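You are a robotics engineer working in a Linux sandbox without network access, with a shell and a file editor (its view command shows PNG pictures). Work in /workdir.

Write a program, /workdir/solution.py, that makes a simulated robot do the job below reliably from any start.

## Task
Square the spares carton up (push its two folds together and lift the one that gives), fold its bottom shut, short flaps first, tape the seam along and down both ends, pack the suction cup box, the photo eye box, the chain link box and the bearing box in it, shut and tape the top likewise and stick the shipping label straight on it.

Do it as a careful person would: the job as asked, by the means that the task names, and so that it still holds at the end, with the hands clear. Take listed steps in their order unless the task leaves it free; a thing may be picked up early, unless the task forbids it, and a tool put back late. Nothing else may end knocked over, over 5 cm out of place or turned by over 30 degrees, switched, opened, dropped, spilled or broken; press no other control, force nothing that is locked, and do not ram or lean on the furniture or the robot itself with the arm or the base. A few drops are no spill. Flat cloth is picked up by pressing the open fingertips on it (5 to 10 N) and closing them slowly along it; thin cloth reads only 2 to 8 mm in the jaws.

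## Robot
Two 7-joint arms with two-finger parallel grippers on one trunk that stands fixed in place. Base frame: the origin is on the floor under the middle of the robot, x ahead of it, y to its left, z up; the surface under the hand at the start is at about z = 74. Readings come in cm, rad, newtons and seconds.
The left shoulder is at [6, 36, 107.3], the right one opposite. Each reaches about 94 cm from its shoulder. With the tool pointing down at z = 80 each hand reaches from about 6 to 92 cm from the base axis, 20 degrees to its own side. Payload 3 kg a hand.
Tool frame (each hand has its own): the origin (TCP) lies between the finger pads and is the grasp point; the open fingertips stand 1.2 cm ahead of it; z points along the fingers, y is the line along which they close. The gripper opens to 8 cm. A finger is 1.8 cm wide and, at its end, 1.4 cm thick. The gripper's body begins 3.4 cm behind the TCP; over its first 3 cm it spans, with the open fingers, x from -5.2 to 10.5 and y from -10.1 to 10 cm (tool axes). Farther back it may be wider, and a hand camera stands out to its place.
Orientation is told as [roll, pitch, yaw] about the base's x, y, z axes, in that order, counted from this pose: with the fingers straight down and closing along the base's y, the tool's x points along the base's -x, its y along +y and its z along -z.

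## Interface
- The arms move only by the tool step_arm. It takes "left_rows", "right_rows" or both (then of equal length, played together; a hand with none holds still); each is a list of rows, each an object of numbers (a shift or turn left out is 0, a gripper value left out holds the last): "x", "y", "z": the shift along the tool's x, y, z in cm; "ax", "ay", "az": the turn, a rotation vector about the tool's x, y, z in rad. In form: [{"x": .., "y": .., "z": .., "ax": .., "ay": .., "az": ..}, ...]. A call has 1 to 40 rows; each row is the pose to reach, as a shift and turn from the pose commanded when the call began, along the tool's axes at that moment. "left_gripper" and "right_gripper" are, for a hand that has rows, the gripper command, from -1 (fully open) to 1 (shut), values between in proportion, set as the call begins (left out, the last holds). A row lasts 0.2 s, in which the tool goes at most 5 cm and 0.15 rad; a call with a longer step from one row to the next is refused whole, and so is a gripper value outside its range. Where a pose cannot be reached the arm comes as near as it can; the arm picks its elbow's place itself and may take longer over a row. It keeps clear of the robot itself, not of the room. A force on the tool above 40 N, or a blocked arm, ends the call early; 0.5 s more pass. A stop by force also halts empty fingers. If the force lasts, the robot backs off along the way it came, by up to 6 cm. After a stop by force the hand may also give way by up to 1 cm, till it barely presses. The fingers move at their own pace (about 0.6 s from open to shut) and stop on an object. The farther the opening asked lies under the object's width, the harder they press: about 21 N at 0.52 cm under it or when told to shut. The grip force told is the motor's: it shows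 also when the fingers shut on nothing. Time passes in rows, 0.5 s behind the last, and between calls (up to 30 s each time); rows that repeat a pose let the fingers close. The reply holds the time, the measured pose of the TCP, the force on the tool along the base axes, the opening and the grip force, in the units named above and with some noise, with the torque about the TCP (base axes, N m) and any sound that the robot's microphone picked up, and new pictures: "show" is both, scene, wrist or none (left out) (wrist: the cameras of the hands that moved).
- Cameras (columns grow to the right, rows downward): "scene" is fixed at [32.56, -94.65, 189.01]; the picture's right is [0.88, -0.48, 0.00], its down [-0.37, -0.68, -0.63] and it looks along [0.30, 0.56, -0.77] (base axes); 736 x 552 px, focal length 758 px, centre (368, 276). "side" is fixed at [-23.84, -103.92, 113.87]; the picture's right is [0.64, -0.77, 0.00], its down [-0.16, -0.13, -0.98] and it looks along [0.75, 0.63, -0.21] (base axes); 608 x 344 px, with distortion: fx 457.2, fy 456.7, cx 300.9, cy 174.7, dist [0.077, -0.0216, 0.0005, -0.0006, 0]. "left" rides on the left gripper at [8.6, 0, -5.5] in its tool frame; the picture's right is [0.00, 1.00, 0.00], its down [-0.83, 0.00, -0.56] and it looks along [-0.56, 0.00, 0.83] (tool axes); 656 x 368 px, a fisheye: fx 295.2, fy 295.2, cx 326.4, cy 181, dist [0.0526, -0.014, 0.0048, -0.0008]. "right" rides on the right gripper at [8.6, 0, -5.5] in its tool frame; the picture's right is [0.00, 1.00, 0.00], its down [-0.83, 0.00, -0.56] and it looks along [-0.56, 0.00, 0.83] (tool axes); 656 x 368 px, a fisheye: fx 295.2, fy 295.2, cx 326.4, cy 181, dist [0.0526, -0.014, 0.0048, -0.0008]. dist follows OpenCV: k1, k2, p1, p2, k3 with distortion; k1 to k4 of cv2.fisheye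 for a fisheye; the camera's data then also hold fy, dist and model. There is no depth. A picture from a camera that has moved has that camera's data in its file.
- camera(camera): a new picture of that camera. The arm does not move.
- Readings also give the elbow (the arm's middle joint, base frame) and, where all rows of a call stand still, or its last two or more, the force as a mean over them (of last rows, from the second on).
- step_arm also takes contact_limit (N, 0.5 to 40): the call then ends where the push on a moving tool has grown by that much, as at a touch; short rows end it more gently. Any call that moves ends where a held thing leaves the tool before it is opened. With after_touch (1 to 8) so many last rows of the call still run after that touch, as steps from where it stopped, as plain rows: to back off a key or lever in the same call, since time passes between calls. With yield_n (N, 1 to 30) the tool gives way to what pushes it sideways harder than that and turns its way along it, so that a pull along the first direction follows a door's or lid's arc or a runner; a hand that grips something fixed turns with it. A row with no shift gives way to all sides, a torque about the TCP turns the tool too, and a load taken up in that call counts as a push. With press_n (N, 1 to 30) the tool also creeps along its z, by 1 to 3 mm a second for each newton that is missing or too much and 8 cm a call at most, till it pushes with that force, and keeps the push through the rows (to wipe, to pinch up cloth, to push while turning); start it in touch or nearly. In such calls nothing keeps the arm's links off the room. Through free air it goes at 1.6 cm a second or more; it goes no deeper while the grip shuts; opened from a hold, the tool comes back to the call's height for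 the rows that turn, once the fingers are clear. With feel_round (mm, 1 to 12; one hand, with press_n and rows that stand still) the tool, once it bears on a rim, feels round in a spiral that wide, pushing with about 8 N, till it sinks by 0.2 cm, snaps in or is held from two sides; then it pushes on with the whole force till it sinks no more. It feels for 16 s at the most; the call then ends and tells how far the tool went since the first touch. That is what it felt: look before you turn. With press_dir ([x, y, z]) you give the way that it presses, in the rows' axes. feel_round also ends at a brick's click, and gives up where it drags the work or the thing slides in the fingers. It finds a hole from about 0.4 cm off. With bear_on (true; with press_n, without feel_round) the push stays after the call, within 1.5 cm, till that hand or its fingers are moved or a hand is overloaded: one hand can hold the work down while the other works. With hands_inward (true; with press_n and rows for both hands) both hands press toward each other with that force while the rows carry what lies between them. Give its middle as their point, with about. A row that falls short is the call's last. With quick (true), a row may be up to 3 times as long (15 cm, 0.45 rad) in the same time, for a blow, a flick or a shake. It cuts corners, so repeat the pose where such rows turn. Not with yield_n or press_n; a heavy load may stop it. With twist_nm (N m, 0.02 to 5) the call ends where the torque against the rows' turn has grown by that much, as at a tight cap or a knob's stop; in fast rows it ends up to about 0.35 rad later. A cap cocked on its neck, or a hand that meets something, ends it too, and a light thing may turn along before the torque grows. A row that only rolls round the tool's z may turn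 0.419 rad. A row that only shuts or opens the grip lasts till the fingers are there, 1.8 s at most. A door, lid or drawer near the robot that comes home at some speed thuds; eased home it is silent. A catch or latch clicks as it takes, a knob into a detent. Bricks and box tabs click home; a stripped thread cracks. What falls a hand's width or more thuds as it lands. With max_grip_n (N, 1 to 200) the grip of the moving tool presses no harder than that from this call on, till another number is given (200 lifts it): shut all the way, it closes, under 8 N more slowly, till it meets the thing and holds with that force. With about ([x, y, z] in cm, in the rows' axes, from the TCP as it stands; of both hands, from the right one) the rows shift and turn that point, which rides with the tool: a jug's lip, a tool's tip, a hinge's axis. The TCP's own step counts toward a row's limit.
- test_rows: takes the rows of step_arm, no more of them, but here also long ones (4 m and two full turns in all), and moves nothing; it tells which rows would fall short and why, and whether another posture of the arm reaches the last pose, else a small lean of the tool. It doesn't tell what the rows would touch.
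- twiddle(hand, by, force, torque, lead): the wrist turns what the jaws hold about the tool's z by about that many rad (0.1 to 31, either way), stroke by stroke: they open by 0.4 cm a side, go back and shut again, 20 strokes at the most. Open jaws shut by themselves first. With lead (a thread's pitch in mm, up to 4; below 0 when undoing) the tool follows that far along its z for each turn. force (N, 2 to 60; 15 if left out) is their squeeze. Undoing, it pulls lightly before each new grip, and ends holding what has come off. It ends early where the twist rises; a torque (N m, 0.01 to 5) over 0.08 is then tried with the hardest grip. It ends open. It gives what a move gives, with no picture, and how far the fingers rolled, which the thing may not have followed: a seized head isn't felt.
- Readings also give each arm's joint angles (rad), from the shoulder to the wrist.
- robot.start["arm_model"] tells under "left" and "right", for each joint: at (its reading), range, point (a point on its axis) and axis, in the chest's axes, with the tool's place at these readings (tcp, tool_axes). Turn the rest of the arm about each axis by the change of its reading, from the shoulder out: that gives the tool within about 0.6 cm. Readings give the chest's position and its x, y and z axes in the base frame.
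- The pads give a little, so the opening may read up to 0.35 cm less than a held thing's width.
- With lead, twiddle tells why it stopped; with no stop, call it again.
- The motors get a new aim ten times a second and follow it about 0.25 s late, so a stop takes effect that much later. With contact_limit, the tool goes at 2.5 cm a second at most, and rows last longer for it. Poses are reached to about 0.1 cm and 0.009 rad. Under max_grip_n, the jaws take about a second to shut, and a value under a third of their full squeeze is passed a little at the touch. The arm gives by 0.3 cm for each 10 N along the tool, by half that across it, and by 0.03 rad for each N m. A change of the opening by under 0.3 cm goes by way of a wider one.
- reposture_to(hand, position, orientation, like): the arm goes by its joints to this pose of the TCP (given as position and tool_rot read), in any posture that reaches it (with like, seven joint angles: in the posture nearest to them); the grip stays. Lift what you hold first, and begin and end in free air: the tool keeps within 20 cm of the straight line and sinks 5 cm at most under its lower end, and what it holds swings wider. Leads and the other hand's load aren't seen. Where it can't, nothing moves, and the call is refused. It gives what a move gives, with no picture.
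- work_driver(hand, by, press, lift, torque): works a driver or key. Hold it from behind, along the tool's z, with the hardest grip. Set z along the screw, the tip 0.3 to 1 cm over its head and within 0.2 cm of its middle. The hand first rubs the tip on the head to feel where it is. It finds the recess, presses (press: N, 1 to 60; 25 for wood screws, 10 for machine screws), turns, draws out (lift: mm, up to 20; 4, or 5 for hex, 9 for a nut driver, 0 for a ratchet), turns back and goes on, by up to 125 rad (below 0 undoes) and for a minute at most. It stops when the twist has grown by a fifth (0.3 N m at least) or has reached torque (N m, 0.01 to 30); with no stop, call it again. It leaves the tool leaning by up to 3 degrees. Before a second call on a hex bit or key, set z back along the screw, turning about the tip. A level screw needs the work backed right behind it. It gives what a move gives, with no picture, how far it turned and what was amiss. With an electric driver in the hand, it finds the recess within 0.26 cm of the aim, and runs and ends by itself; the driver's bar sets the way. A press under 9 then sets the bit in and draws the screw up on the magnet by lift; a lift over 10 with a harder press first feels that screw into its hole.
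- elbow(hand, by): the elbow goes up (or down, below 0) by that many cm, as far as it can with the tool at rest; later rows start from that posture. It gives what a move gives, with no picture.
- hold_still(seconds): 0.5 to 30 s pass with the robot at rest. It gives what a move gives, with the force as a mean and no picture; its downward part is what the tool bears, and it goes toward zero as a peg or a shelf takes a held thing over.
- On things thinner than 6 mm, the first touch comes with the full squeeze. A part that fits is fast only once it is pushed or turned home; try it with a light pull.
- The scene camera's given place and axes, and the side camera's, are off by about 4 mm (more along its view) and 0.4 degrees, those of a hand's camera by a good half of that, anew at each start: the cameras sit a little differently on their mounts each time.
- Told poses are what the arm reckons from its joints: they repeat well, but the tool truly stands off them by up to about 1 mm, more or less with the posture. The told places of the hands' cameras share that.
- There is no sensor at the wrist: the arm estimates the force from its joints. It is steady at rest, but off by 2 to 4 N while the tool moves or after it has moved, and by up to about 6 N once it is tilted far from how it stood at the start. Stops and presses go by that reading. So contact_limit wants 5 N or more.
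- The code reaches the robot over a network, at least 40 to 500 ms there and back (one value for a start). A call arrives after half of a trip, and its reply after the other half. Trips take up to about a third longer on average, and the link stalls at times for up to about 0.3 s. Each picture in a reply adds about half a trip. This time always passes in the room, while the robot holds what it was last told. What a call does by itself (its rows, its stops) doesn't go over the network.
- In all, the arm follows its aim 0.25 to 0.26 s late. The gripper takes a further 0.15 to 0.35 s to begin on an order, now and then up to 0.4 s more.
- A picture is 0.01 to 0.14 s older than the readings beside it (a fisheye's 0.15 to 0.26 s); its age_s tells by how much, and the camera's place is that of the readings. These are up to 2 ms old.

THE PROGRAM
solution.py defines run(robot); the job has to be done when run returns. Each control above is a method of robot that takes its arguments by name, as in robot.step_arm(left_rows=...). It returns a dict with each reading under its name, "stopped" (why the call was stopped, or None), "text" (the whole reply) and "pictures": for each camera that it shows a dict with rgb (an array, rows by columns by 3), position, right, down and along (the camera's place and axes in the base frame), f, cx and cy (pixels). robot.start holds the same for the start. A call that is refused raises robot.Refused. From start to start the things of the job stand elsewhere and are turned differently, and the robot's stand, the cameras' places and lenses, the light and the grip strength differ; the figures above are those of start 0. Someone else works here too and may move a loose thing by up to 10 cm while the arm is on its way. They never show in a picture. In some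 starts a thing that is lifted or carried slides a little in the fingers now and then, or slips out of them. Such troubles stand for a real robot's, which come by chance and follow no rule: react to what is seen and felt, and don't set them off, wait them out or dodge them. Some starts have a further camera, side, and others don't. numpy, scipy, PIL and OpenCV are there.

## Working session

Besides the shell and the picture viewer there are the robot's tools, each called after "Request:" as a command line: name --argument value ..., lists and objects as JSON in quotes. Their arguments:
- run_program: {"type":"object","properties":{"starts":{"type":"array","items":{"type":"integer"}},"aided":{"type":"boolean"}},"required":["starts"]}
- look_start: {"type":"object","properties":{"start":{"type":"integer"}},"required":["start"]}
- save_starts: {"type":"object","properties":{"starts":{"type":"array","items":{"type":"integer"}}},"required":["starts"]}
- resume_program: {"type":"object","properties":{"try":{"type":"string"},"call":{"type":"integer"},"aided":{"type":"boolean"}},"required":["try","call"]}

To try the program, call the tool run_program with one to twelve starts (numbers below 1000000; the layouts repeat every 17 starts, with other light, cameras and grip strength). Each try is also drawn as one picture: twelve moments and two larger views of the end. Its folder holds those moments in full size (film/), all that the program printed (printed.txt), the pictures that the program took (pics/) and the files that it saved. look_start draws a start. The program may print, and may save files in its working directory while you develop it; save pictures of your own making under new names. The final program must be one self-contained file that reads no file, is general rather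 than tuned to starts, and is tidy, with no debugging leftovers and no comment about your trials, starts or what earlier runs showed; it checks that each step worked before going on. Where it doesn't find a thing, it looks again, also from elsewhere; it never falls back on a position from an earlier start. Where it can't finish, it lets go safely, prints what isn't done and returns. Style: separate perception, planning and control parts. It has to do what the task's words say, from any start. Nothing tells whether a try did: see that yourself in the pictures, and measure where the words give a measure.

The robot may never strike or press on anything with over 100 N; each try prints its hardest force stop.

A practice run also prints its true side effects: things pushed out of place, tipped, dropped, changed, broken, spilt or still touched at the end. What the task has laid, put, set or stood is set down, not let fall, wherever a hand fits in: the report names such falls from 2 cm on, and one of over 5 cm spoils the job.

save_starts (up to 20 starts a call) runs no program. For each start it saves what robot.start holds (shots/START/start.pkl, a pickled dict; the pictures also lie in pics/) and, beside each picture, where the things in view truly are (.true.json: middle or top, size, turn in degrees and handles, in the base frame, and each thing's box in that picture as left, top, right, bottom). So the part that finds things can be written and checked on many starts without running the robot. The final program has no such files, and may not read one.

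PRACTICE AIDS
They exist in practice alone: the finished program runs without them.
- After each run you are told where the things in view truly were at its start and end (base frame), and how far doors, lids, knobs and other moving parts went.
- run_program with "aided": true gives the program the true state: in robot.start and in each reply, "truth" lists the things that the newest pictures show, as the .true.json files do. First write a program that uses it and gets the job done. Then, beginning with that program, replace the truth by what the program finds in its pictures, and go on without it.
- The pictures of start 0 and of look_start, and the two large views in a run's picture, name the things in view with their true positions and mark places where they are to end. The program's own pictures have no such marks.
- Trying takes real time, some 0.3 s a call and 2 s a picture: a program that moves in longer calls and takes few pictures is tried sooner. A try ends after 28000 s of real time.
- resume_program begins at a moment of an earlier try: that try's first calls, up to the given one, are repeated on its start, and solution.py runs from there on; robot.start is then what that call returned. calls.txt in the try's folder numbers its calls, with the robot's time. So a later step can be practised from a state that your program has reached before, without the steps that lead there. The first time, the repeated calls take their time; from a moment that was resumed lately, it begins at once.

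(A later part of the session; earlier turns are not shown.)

```bash
cd /workdir; cat src/8_control.py; cat src/6_routines.py
```

```text
# ===================================================================== control

class Arms:
    """Moves the arms, and keeps track of the poses that they were last told."""

    ROW_TIME, ROW_TURN, MOST_ROWS = 0.2, 7.0, 40
    GIVE = np.array([0.015, 0.015, 0.03])   # cm for each newton, along the tool's axes

    def __init__(self, robot):
        self.robot = robot
        self.readings = robot.hold_still(seconds=0.5)
        self.aims = {hand: self.pose(hand) for hand in HANDS}
        self.mountings = {hand: at() for hand in HANDS}     # of the cameras, from their told places
        self.loads = dict.fromkeys(HANDS)                   # balls in the tool's frame
        self.ways_back = []                                 # strokes that undo the last ones

    def pose(self, hand):
        turn = Rotation.from_euler("xyz", self.readings[f"{hand}_tool_rot"]).as_matrix()
        return Pose(np.array(self.readings[f"{hand}_position"], float), turn @ hanging(180))

    def joints(self, hand):
        return np.array(self.readings[f"{hand}_joint angles"])

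    def gap(self, hand):
        return self.readings[f"{hand}_finger_gap"]

    def force(self, hand):
        return np.array(self.readings.get(f"{hand}_mean force", self.readings[f"{hand}_force"]))

    def carried(self, hand):
        balls = hand_balls(self.gap(hand))
        return balls if self.loads[hand] is None else np.vstack([balls, self.loads[hand]])

    def balls(self, hand):
        return arm_balls(hand, self.joints(hand), self.carried(hand))

    def pictures(self, hands):
        self.readings = self.robot.hold_still(seconds=0.5)
        bare = {hand: arm_balls(hand, self.joints(hand), hand_balls(self.gap(hand))) for hand in HANDS}
        return [Picture(self.robot.camera(camera=hand)["pictures"][hand], hand, self.mountings[hand], self.gap(hand), bare[OTHER[hand]])
                for hand in hands]

    def rows_of(self, step):
        """For each hand the poses of a stroke's rows, after the pose where it begins."""
        paths = {hand: [self.aims[hand]] for hand in step.waypoints[0].poses()}
        for waypoint in step.waypoints:
            legs = {hand: (paths[hand][-1], goal) for hand, goal in waypoint.poses().items()}
            rows = max(max(start.distance(goal) / (step.speed * self.ROW_TIME), start.angle(goal) / self.ROW_TURN)
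                       for start, goal in legs.values())
            for hand, (start, goal) in legs.items():
                paths[hand] += [start.toward(goal, share) for share in shares(rows)]
        return {hand: path + path[-1:] * round(step.dwell / self.ROW_TIME) for hand, path in paths.items()}

    def play(self, step):
        """Plays a stroke; raises Trouble where it is cut short."""
        paths = self.rows_of(step)
        gap_before = min(WIDE_OPEN, max(map(self.gap, paths)))
        for first in range(1, max(map(len, paths.values())), self.MOST_ROWS):
            if stopped := self.send({hand: path[first:first + self.MOST_ROWS] for hand, path in paths.items()}, step):
                break
        self.remember(step, paths, gap_before)
        self.check(stopped)
        for hand, path in paths.items():
            if step.holds is not None and not max(step.holds - 0.5, step.holds / 2) <= self.gap(hand) <= step.holds + 0.4:
                self.emptied(hand)
                raise Trouble(f"the {hand} hand does not hold what it should")
            if step.press is not None and self.pose(hand).distance(path[-1]) > 1.8:
                raise Trouble(f"the {hand} hand did not meet what it was to press on")

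    def check(self, stopped):
        for hand in HANDS:
            if f"({hand} hand): the held thing left" in str(stopped):
                self.emptied(hand)
        if stopped:
            raise Trouble(stopped)

    def emptied(self, hand):
        self.loads[hand], self.ways_back = None, []

    def remember(self, step, paths, gap_before):
        """Keeps the way back from as far as a stroke got; there is none past a press or a release."""
        if step.gap or step.press is not None:
            for hand in paths:
                self.emptied(hand)
            return
        rows = [Waypoint(**dict(zip(paths, poses))) for poses in zip(*paths.values())]
        misses = [sum(self.pose(hand).distance(pose) + self.pose(hand).angle(pose) / 5 for hand, pose in row.poses().items()) for row in rows]
        opening = {} if step.gap is None else {"gap": gap_before, "dwell": 0.6}
        self.ways_back.append(stroke(*rows[max(np.argmin(misses) - 1, 0)::-1], speed=min(step.speed, 5), **opening))

    def retrace(self):
        """Undoes the last strokes, so that what was picked up is set down where it was."""
        try:
            for step in self.ways_back[::-1]:
                self.play(step)
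        finally:
            self.ways_back = []

    def send(self, paths, step):
        """Gives the reason why the rows were cut short, if they were."""
        orders = {} if step.limit is None else {"contact_limit": step.limit}
        for hand, path in paths.items():
            aim = self.aims[hand]
            pressed = np.zeros(3) if step.press is None else unit(step.press) @ aim.R
            rows = [np.r_[pose.p - pressed * (pose.p @ pressed), Rotation.from_matrix(pose.R).as_rotvec()]
                    for pose in (aim.inverse() @ pose for pose in path)]
            orders[f"{hand}_rows"] = [dict(zip(("x", "y", "z", "ax", "ay", "az"), row.tolist())) for row in rows]
            if step.gap is not None:
                orders[f"{hand}_gripper"] = float(1 - 2 * step.gap / WIDE_OPEN)
            if step.press is not None:
                orders.update(press_n=float(norm(step.press)), press_dir=pressed.tolist(), bear_on=step.bear_on)
        self.readings = self.robot.step_arm(**orders)
        stopped = self.readings["stopped"] or next((key for key in self.readings if "out of reach" in key), None)
        for hand, path in paths.items():
            self.aims[hand] = self.likely_aim(hand, path[-1]) if stopped or step.press is not None else path[-1]
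        return stopped

    def likely_aim(self, hand, asked):
        """After a stop or a press, the robot aims where it stands but for what it gives under the push."""
        pose = self.pose(hand)
        return Pose(pose.to_base(-self.GIVE * (self.force(hand) @ pose.R)), asked.R if pose.angle(asked) < 1.5 else pose.R)

    def feel(self, waypoints, direction, push):
        """Goes through the right hand's waypoints till it is pushed that hard; gives the number of the last one."""
        pushes = []
        for waypoint in waypoints:
            self.play(stroke(waypoint, speed=3, dwell=0.4))
            pushes.append(self.force(RIGHT) @ direction)
            if len(pushes) > 2 and pushes[-1] - pushes[1] >= push:
                break
        if pushes[-1] - min(pushes) < 0.7 * push:
            raise Trouble("nothing is felt where the carton should be")
        return len(pushes) - 1

    def travel(self, hand, pose, posture, obstacles):
        """Takes an arm by its joints to a pose; tells whether it found a way."""
        if self.aims[hand].distance(pose) < 3 and np.abs(self.joints(hand) - posture).max() < 0.35:
            self.play(stroke(Waypoint(**{hand: pose})))
            return True
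        if distance_between(arm_balls(hand, posture, self.carried(hand)), self.balls(OTHER[hand])) < 1:
            return False
        way = joint_way(hand, self.joints(hand), posture, self.carried(hand), obstacles, self.balls(OTHER[hand]))
        if way is None:
            return False
        stops = [mix(first, second, share) for first, second in zip(way, way[1:]) for share in shares(np.abs(second - first).max() / 0.9)]
        for joints in stops[:-1]:
            self.reposture(hand, forward(hand, joints)[0], joints)
        self.reposture(hand, pose, posture)
        return True

    def reposture(self, hand, pose, joints):
        """Where the robot refuses to go by its joints, the tool takes the same way in rows."""
        turn = Rotation.from_matrix(pose.R @ hanging(180)).as_euler("xyz")
        if any(hand in step.waypoints[0].poses() for step in self.ways_back):
            self.ways_back = []
        try:
            self.readings = self.robot.reposture_to(hand=hand, position=pose.p.tolist(), orientation=turn.tolist(), like=joints.tolist())
        except self.robot.Refused:
            way = [forward(hand, mix(self.joints(hand), joints, share))[0] for share in shares(6)[:-1]] + [pose]
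            self.play(stroke(*(Waypoint(**{hand: passed}) for passed in way)))
        else:
            self.aims[hand] = self.likely_aim(hand, pose) if self.readings["stopped"] else pose
            self.check(self.readings["stopped"])

    def lower_elbow(self, hand, by):
        self.readings, self.ways_back = self.robot.elbow(hand=hand, by=-by), []


# ================================================== planning: how the hands move

class Waypoint(NamedTuple):
    left: Pose = None
    right: Pose = None
    load: object = None         # the thing that the hands move, as it then stands

    def poses(self):
        return {hand: pose for hand, pose in zip(HANDS, self) if pose is not None}

    def reach(self):
        return min(reach(hand, pose) for hand, pose in self.poses().items())


class Stroke(NamedTuple):
    """A routine is a list of strokes. Its first one is in free air, with the work in view."""
    waypoints: tuple
    speed: float = 12.0         # cm/s
    gap: float = None           # of the fingers, set as the stroke begins
    dwell: float = 0.0          # seconds of rest at its end
    limit: float = None         # push that tells of an unplanned touch
    holds: float = None         # thickness that has to be between the fingers afterwards
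    press: np.ndarray = None    # force that takes the place of the waypoints' position along it
    bear_on: bool = False       # whether that force stays after the stroke


def stroke(*waypoints, **how):
    return Stroke(waypoints, **how)


def pinch(waypoint, thickness=None):
    return stroke(waypoint, gap=0.0, dwell=0.8, holds=thickness)


def hold_down(waypoint, push):
    return stroke(waypoint, press=-push * UP, dwell=1.4, bear_on=True)


TOUCH = 12.0
END_OF = {LEFT: LEFT_FLAP, RIGHT: RIGHT_FLAP}
MID_TIP, CAMERA_TIP, BACK_TIP = (np.array([x, 0, TIP]) for x in (0, TIP_SIDE, -TIP_SIDE))


def touching(frame, point, axes, fingertip):
    """The tool with these axes and a point of its fingertips at a point, both told in a frame."""
    return frame @ at(*point, axes) @ at(*-fingertip)


def pushing(carton, which, angle, lever, axes, fingertip=MID_TIP, aside=0.0, onto_face=1.0):
    """The tool with a fingertip on the outer face of a flap; its axes are told in the wall's frame."""
    axes = ry(angle) @ axes
    stand_off = BOARD + onto_face * np.abs(axes[0, :2]) @ (TIP_SIDE, FINGER / 2)
    return touching(carton.flap(which, angle), (stand_off, aside, lever), axes, fingertip)


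def gliding(carton, spot, count=8):
    """The carton on its way to a spot, just over the bench."""
    return [carton.toward(spot, share).moved(up=0.7) for share in np.linspace(0, 1, count)]


def dragging(carton, spot, turn_by=1.0):
    """Slides the flat carton under the fingertips; it has turned at that share of the way."""
    def on_top(flat, up=0.0):
        height = flat.wall(BACK_FLAP).p[2] + BOARD + TIP + up
        return Waypoint(right=at(*flat.pose.p[:2], height, hanging(flat.pose.yaw - 90)), load=flat)

    def between(step):
        turned = carton.pose.toward(spot.pose, min(1.0, step / steps / turn_by))
        return replace(spot, pose=Pose(mix(carton.pose.p, spot.pose.p, step / steps), turned.R) @ at(y=sway * (step % 2)))

    steps = 14
    sway = max(0, 0.9 * carton.pose.angle(spot.pose) - carton.pose.distance(spot.pose)) / steps     # it turns only while it slides
    return [stroke(on_top(carton, 16), gap=WIDE_OPEN),
            stroke(on_top(carton, 1)),
            stroke(on_top(between(0)), press=-12 * UP, dwell=1.6),
            stroke(*(on_top(between(step + 1)) for step in range(steps)), speed=3.5, press=-12 * UP),
            stroke(on_top(spot, 14))]


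def opening(carton):
    """Pushes the folds of the flat carton together and lifts the right one."""
    ground = at(*carton.wall(FRONT_FLAP).p[:2], BENCH_Z, rz(carton.pose.yaw))

    def left(y, z, tilt=6.0):
        return touching(ground, (0, y, z), hanging(90, -tilt), BACK_TIP)

    def right(y, z):
        return touching(ground, (0, y, z), hanging(-90), BACK_TIP)

    def under_fold(skew, slack, below):
        return right(-10.8 - 2 * HALF_WIDTH * cos(skew) - slack, 2 * HALF_WIDTH * sin(skew) - below)

    def raising(share):
        return Waypoint(left(11.5, 0.3 + 1.5 * share, 6 + 22 * min(1, 1.2 * share)),
                        under_fold(mix(26, 82, share), min(0.3, 1.5 * share), 0.35 + 1.8 * share))

    inward = ground.R[:, 1]
    return [stroke(Waypoint(left(12.3, 16), right(-27.2, 16)), gap=2.8),
            stroke(Waypoint(left(12.3, 2), right(-27.2, 2))),
            stroke(Waypoint(left(12.3, 0.3), right(-27.2, 0.25)), limit=TOUCH),
            stroke(Waypoint(left(11.5, 0.3), right(-26.5, 0.25)), speed=4),
            stroke(Waypoint(right=right(-25.4, 0.25)), press=10 * inward, dwell=1.6),
            stroke(Waypoint(right=right(-25.0, 0.25)), press=26 * inward, dwell=0.8),
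            stroke(Waypoint(right=right(-25.0, 2.75)), press=26 * inward, speed=1.0),
            stroke(Waypoint(right=right(-24.3, 6.25)), press=10 * inward, speed=1.25),
            stroke(*(raising(share) for share in shares(24)), dwell=1.0),
            stroke(*(Waypoint(right=under_fold(mix(82, 36, share), 0.3 + share, 2.15 - share)) for share in shares(12))),
            stroke(Waypoint(left(15, 20, 10), right(-28.5, 20)))]


def standing_up(carton, spot):
    """Takes the opened carton by its back flap and sets it on its far flaps."""
    def by_flap(tube, tilt, back=0.0, up=0.0):
        tool = tube.flap(BACK_FLAP, 0) @ at(0, -6, 6.2 + back, ry(max(0, 20 - tilt)) @ hanging(90, 35))
        return Waypoint(right=tool.raised(up), load=tube)

    def rising(share):
        tube, tilt = carton.toward(spot, share), mix(first, 90, share)
        lowest = (HALF_WIDTH * sin(tube.skew) + 2 * BOARD) * cos(tilt) + (LONG_CREASE + FLAP) * sin(tilt)
        return by_flap(tube.moved(up=BENCH_Z + lowest + 1.0 - tube.pose.p[2]), tilt)

    first = 0 if carton.lies else 90
    return [stroke(by_flap(carton, first - 18, back=3, up=14), gap=3.2),
            stroke(by_flap(carton, first, back=4)),
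            stroke(by_flap(carton, first), limit=TOUCH),
            pinch(by_flap(carton, first), 2 * BOARD),
            stroke(*(rising(share) for share in shares(18)), holds=2 * BOARD),
            stroke(by_flap(spot, 90), speed=2),
            stroke(by_flap(spot, 90), gap=1.2, dwell=0.4),
            stroke(by_flap(spot, 90, up=4), speed=6)]


def by_short_flaps(carton, up=0.0, splay=None):
< truncated lines 304-368 >
...N),
            stroke(held(start, 40, 1.5), limit=TOUCH),
            stroke(held(start, 40), speed=2),
            stroke(*(held(start.toward(aloft, share), mix(40, 75, share)) for share in shares(12))),
            stroke(*(held(aloft @ at(axes=ry(180 * share)), mix(75, 110, share)) for share in shares(30))),
            stroke(held(rolled.toward(landed, 0.5), 110), held(landed.raised(1), 110), speed=8),
            stroke(held(landed.raised(0.05), 110), speed=1.5),
            stroke(held(landed, 110, 3), speed=3.5),
            stroke(held(landed.raised(22), 110, 6)._replace(load=None))]


def flaring(carton):
    """Bends the front flap outward, so that the hand's camera finds room over it."""
    def steadying(up=0.0):
        return (carton.flap(BACK_FLAP) @ at(0, 0, 4.7, hanging(90))).raised(up)

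    def bending(angle, up=0.0):
        axes = ry(-angle) @ hanging(0, -np.interp(angle, (30, 110), (30, 8)))
        return touching(carton.flap(FRONT_FLAP, -angle), (-BOARD, 0, 6), axes, CAMERA_TIP).raised(up)

    def swing(start, end):
        return (Waypoint(right=bending(mix(start, end, share))) for share in shares(abs(end - start) / 6))

    return [stroke(Waypoint(steadying(12), bending(40, 16))),
            stroke(Waypoint(left=steadying(4.5)), gap=4.0),
            stroke(Waypoint(left=steadying()), limit=TOUCH),
            pinch(Waypoint(left=steadying()), 2 * BOARD),
            stroke(Waypoint(right=bending(-12, 5)), Waypoint(right=bending(-12)), gap=WIDE_OPEN, speed=8),
            stroke(*swing(-12, 128), dwell=2.5),
            stroke(*swing(128, 60), Waypoint(right=bending(60, 18))),
            stroke(Waypoint(left=steadying()), gap=3.0, dwell=0.4),
            stroke(Waypoint(left=steadying(8)))]


def folding_short_flaps(carton):
    """Both at once and well past flat, each by the inner finger of a hand that straddles its wall."""
    def both(angle, up=0.0):
        share = np.clip((angle + 15) / 140, 0, 1)
        axes = ry(5 * (1 - share ** 2)) @ hanging(-90)
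        inner_tip = MID_TIP + (0, (WIDE_OPEN + FINGER) / 2, 0)
        return Waypoint(*(pushing(carton, END_OF[hand], angle, mix(5.5, 3.3, share), axes, inner_tip, aside=-3.2).raised(up)
                          for hand in HANDS))

    first = min(0, carton.flaps[LEFT_FLAP], carton.flaps[RIGHT_FLAP]) - 15
    return [stroke(both(first, 12), gap=WIDE_OPEN),
            stroke(both(first, 3)),
            stroke(both(first), limit=TOUCH),
            stroke(*(both(mix(first, 125, share)) for share in shares(24)), dwell=1.6),
            stroke(both(125, 14))]


def folding_long_flaps(carton):
    """The right hand keeps the short flaps down till the back flap lies on them."""
    def on_edge(which, angle, sink=0.4, up=0.0):
        onto_face = np.interp(angle, (35, 80), (0, 1))
        axes = hanging(0, -np.interp(angle, (0, 50), (12, 30)))
        return pushing(carton, which, angle, FLAP - sink - 0.9 * onto_face, axes, aside=4, onto_face=onto_face) @ at(z=-up)

    def on_face(angle, lever=5.8, up=0.0):
        return pushing(carton, FRONT_FLAP, angle, lever, hanging(0, -np.interp(angle, (-80, 0), (50, 25)))).raised(up)

    def on_short_flaps(up):
        return touching(carton.pose, (-4.7, 0, SHORT_CREASE + BOARD + up), hanging(180), MID_TIP)

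    def edge_fold(hand, which, last):
        first = carton.flaps[which] - 1
        return [stroke(Waypoint(**{hand: on_edge(which, first, 0, 0.8)}), gap=2.0),
                stroke(Waypoint(**{hand: on_edge(which, first)}), speed=1),
                stroke(*(Waypoint(**{hand: on_edge(which, mix(first, last, share))}) for share in shares(24)))]

    if carton.flaps[FRONT_FLAP] > -20:
        front = edge_fold(RIGHT, FRONT_FLAP, 91)
    else:
        below = carton.flaps[FRONT_FLAP] - 21
        front = [stroke(Waypoint(right=on_face(below, 10.5, 10)), Waypoint(right=on_face(below, 10.5))),
                 stroke(Waypoint(right=on_face(below)), speed=5),
                 stroke(*(Waypoint(right=on_face(mix(below, 95, share))) for share in shares(32)))]
    return [stroke(Waypoint(on_edge(BACK_FLAP, carton.flaps[BACK_FLAP], 0, 10), on_short_flaps(17)), gap=WIDE_OPEN),
            stroke(Waypoint(right=on_short_flaps(6))),
            stroke(Waypoint(right=on_short_flaps(-0.3)), speed=5),
            *edge_fold(LEFT, BACK_FLAP, 92),
            stroke(Waypoint(right=on_short_flaps(10)), speed=8),
            *front,
            stroke(front[-1].waypoints[-1], dwell=6.0),
            stroke(Waypoint(on_edge(BACK_FLAP, 20, 0, 4), on_edge(FRONT_FLAP, 20, 0, 4)), speed=7)]


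def on_seam(carton, along, lean, up, across=0.0):
    return Waypoint(left=touching(carton.pose, (across, along, LID + up), hanging(90, -lean), CAMERA_TIP))


def holding_shut(carton):
    """The left hand presses both long flaps down, after bringing the one that stands higher inward."""
    back, front = carton.flaps[BACK_FLAP], carton.flaps[FRONT_FLAP]
    higher = min(back, front, 50)
    across = np.sign(front - back) * np.interp(higher, (35, 50), (2.5, 0))
    edge = FLAP * cos(higher)
    return [stroke(on_seam(carton, 5, 25, 16, across), gap=WIDE_OPEN),
            stroke(on_seam(carton, 5, 25, edge + 1, across)),
            stroke(on_seam(carton, 5, 25, edge - 0.5, across), on_seam(carton, 5, 25, 4.3), on_seam(carton, 5, 25, 0), speed=3),
            hold_down(on_seam(carton, 5, 25, 0), 22)]


GUN_GRIP = at(-7.2, -1.7, 0, hanging(180, -37))     # the tool in the gun's frame
GUN_SAG = at(axes=ry(-4))                           # while it is carried flat
GUN_UPRIGHT = np.array([[0, 0, -1.0], [0, -1, 0], [-1, 0, 0]])


def gun_way(gun, held):
    """From the gun's place on the bench to just over it."""
    places = [gun.pose.raised(up) @ at(-back) for back, up in ((0, 2.5), (3, 6))]
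    return [Waypoint(right=place @ held @ GUN_SAG, load=Gun(place)) for place in places]


def over_gun(gun, back=3.0, off=17.0):
    return Waypoint(right=gun.pose @ at(-back, 0, off) @ GUN_GRIP)


def taking_gun(gun):
    return [stroke(over_gun(gun), gap=5.2),
            stroke(over_gun(gun, 0, 5)),
            stroke(over_gun(gun, 0, 0), limit=TOUCH),
            pinch(over_gun(gun, 0, 0), Gun.GRIP_WIDTH),
            stroke(*gun_way(gun, GUN_GRIP), speed=10, holds=Gun.GRIP_WIDTH)]


def toppling_gun(gun, way, hand, axes):
    """Tips a gun that stands on its edge onto its side; the fingertips rise with it."""
    def at_roll(ahead, up, back=0.0):
        tip = gun.pose.to_base(Gun.ROLL) + ahead * way + up * UP
        return Waypoint(**{hand: touching(at(), tip, axes, MID_TIP + back * UP)})

    touch = -Gun.HEIGHT - np.abs(way @ axes[:, :2]) @ (TIP_SIDE, FINGER + 0.5)
    return [stroke(at_roll(touch - 2.5, 2.5, 13), gap=1.0),
            stroke(at_roll(touch - 2.5, 2.5), limit=TOUCH),
            stroke(at_roll(touch, 2.5), at_roll(touch + 3, 4.6), at_roll(touch + 7, 5.2), speed=2.5),
            stroke(at_roll(touch + 7, 5.2, 13))]


def returning_gun(gun, held):
    way, tool = gun_way(gun, held)[::-1], gun.pose @ held
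    return [stroke(way[0], holds=Gun.GRIP_WIDTH),
            stroke(*way[1:], speed=10),
            stroke(Waypoint(right=tool), speed=2),
            stroke(Waypoint(right=tool), gap=6.0, dwell=0.6),
            stroke(Waypoint(right=tool.raised(5)), over_gun(gun))]


def relaying_gun(gun, place, lift, facing, follow, laps):
    """Draws the gun up by its butt till it hangs between the fingers, and trails it down at a place, hub up.

    facing is 1 with the camera toward the gun's head, else -1; the hand follows the butt's arc by that share,
    and turns by so many laps more than it has to.
    """
    length = Gun.ROLLER[0] + Gun.ROLLER_RADIUS - Gun.BUTT[0]

    def arc(lying, azimuth, facing, follow):
        butt, ahead = lying.pose.to_base(Gun.BUTT), lying.pose.R[:, 0]
        return [Pose(butt + follow * length * (1 - cos(angle)) * ahead + (length * sin(angle) + Gun.HEIGHT * (cos(angle) - 1)) * UP,
                     hanging(azimuth, facing * angle * 3 / 8)) for angle in range(0, 81, 5)]

    def through(*poses, **how):
        return stroke(*(Waypoint(right=pose) for pose in poses), **how)

    azimuth, last_facing = gun.pose.heading + 90 * (1 - facing), facing if gun.hub_up else -facing
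    turn = wrapped(place.pose.heading + 90 * (1 - last_facing) - azimuth) + 360 * laps
    up, down = arc(gun, azimuth, facing, follow), arc(place, azimuth + turn, last_facing, 1.15)[::-1]
    aloft = [Pose(mix(up[-1].p, down[0].p, share) + lift * UP, hanging(azimuth + turn * share, 30 * mix(facing, last_facing, share)))
             for share in np.linspace(0, 1, 17)]
    return [through(up[0].raised(17), gap=5.2),
            through(up[0].raised(5)),
            through(up[0], limit=TOUCH),
            pinch(Waypoint(right=up[0]), Gun.GRIP_WIDTH),
            through(*up, speed=7, holds=Gun.GRIP_WIDTH),
            through(*aloft, speed=8, holds=Gun.GRIP_WIDTH),
            through(*down, speed=6),
            through(down[-1], gap=5.2, dwell=0.6),
            through(down[-1].raised(17))]


def roller_at(carton, held, along, up, pitch):
    """The gun's roller over the seam, its handle pitched toward the way it goes."""
    gun = carton.pose @ at(0, along, LID + up, rx(-pitch) @ GUN_UPRIGHT) @ at(*-Gun.ROLLER)
    return Waypoint(right=gun @ held, load=Gun(gun))


BEFORE_TAPING = np.array([-18.0, 4, -45])       # stations of the roller
AFTER_TAPING = np.array([[17.0, 8, 30], [10, 8, 10], [1, 8, 7], [-8, 8, 0], [-15, 7, -25]])


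def route_to_seam(start, carton, held):
    """Poses of the hand that take the gun beside the carton and swing it upright, the roll low over the bench."""
    end, roll = roller_at(carton, held, *BEFORE_TAPING).right, held.inverse() @ at(*Gun.ROLL)
    flat, upright = at(80, -59, BENCH_Z + 9.5, rz(22)), at(*(end @ roll).p[:2], BENCH_Z + 12, (end @ roll).R)
    rolls = [first.toward(last, share) for first, last in ((start @ roll, flat), (flat, upright))
             for share in shares(max(first.distance(last) / 9, first.angle(last) / 22))]
    return [start, *(pose @ roll.inverse() for pose in rolls), end]


def route_from_seam(gun, carton, held):
    """Over the carton's back edge, which is away from the edge of the bench, and on to the gun's place."""
    over = [roller_at(carton.slid(carton.pose, across), held, *station).right for across, station in zip((0, 6, 8, 6, 2), AFTER_TAPING)]
    return over + route_to_seam(gun_way(gun, held)[-1].right, carton, held)[::-1]


def by_label(hand, label, back, up, pitch):
    """The fingers above and below the near end of a label that lies at this pose."""
    axes = ry(pitch - 90) @ hanging(-90 if hand == LEFT else 90)
    return Waypoint(**{hand: label @ at(-back, 0, up, axes)})


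def taking_label(hand, label):
    def tool(back, up, pitch):
        return by_label(hand, label.pose, back, up, pitch)

    return [stroke(tool(18, 11, 33), gap=2.0),
            stroke(tool(9, 1.2, 33)),
            stroke(tool(5.4, 0.5, 33), tool(5.1, 1.15, 27), speed=2),
            pinch(tool(5.1, 1.15, 27)),
            stroke(tool(6.1, 2.65, 27), tool(10.1, 5.15, 27), speed=2.5),
            stroke(tool(15, 16, 27), speed=6)]


def label_place(carton, hand=LEFT):
    """On the lid beside the seam, turned as that hand lays it."""
    return carton.pose @ at(3.4, 0, LID, rz(-90 if hand == LEFT else 90))


def on_label(hand, place, along, up, lean):
    return Waypoint(**{hand: touching(place, (along, 0, up), hanging(0, -lean), CAMERA_TIP)})


def dab(hand, place, along, lean=15):
    over, near, on = (on_label(hand, place, along, up, lean) for up in (2, 0.3, 0))
    return [stroke(over, near, gap=3.0, speed=6), stroke(on, press=-9 * UP, dwell=1.4), stroke(over)]


LABEL_PINCH = at(-5, 0, 13, ry(45))     # where the label hangs from the fingers, as seen from its place


def laying_label(hand, place, askew=at()):
    """The other hand pins the label down while the fingers come off its glue."""
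    def tool(back, up, pitch):
        return by_label(hand, place @ askew.inverse(), back, up, pitch)

    *pinning, lifting = dab(OTHER[hand], place, 3.4, lean=28)
    return [stroke(tool(5, 13, 35)._replace(**on_label(OTHER[hand], place, 9, 24, 6).poses())),
            stroke(tool(4.4, 8, 40), speed=5),
            stroke(tool(4.4, 5, 45), tool(4.4, 2.3, 47), speed=2.5),
            *pinning,
            stroke(tool(4.6, 2.6, 47), gap=1.2, dwell=0.6),
            stroke(tool(9, 2.8, 47), speed=1.5),
            stroke(tool(12, 12, 47), speed=8),
            lifting,
            stroke(on_label(OTHER[hand], place, 9, 14, 15))]


def dabbing_label(place):
    """Presses the label on, from its middle outward."""
    over = stroke(on_label(RIGHT, place, 0, 14, 15))
    return [over, *(step for along in (0.0, -3.8, 3.8) for step in dab(RIGHT, place, along)), over]


class Grasp(NamedTuple):
    hand: str
    tool: Pose          # in the box's frame
    width: float
    gap: float

    def on(self, box, up=0.0, held=True):
        load = replace(box, pose=box.pose.raised(up))
        return Waypoint(load=load if held else None, **{self.hand: load.pose @ self.tool})


def taking_box(box, grasp):
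    return [stroke(Waypoint(**{grasp.hand: box.pose @ grasp.tool @ at(z=-12)}), gap=grasp.gap),
            stroke(grasp.on(box, 3, held=False)),
            stroke(grasp.on(box, held=False), limit=TOUCH),
            pinch(grasp.on(box), grasp.width),
            stroke(grasp.on(box, 1.5), speed=5, holds=grasp.width)]


def carrying_box(grasp, route):
    return [stroke(*map(grasp.on, route), holds=grasp.width)]


def setting_box(grasp, aloft, descent):
    """Lowers a box from aloft through some places."""
    place = descent[-1]
    return [stroke(grasp.on(descent[0], min(aloft.pose.p[2] - descent[0].pose.p[2], 11.5))),
            stroke(*map(grasp.on, descent), limit=TOUCH),
            stroke(grasp.on(place, held=False), gap=min(WIDE_OPEN, grasp.width + 1.4), dwell=0.6),
            stroke(grasp.on(place, 4, held=False), speed=6),
            stroke(grasp.on(place, max(aloft.pose.p[2] - place.pose.p[2], 12), held=False))]


def sliding_box(box, place, push, gap, lead, hand, axes):
    """Draws a box over the bench under a fingertip, which is set down so far ahead of the box's middle."""
    offset = lead * unit(place.pose.p - box.pose.p)
    lowest = MID_TIP + np.r_[np.clip(-8 * axes[2, :2], -1, 1) * (TIP_SIDE, FINGER + gap / 2), 0]

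    def on_top(where, up=0.0, back=0.0):
        tool = touching(at(*where.pose.p + offset), (0, 0, box.size[2] / 2 + up), axes, lowest)
        return Waypoint(**{hand: tool @ at(z=-back)})

    return [stroke(on_top(box, 3, back=9), gap=max(gap, 3.0)),
            stroke(on_top(box, 3), on_top(box, 0.6), gap=gap, speed=8),
            stroke(on_top(box), press=-7 * UP, dwell=1.4),
            stroke(on_top(place), press=-push * UP, speed=3),
            stroke(on_top(place, 3), on_top(place, 3, back=9))]
```

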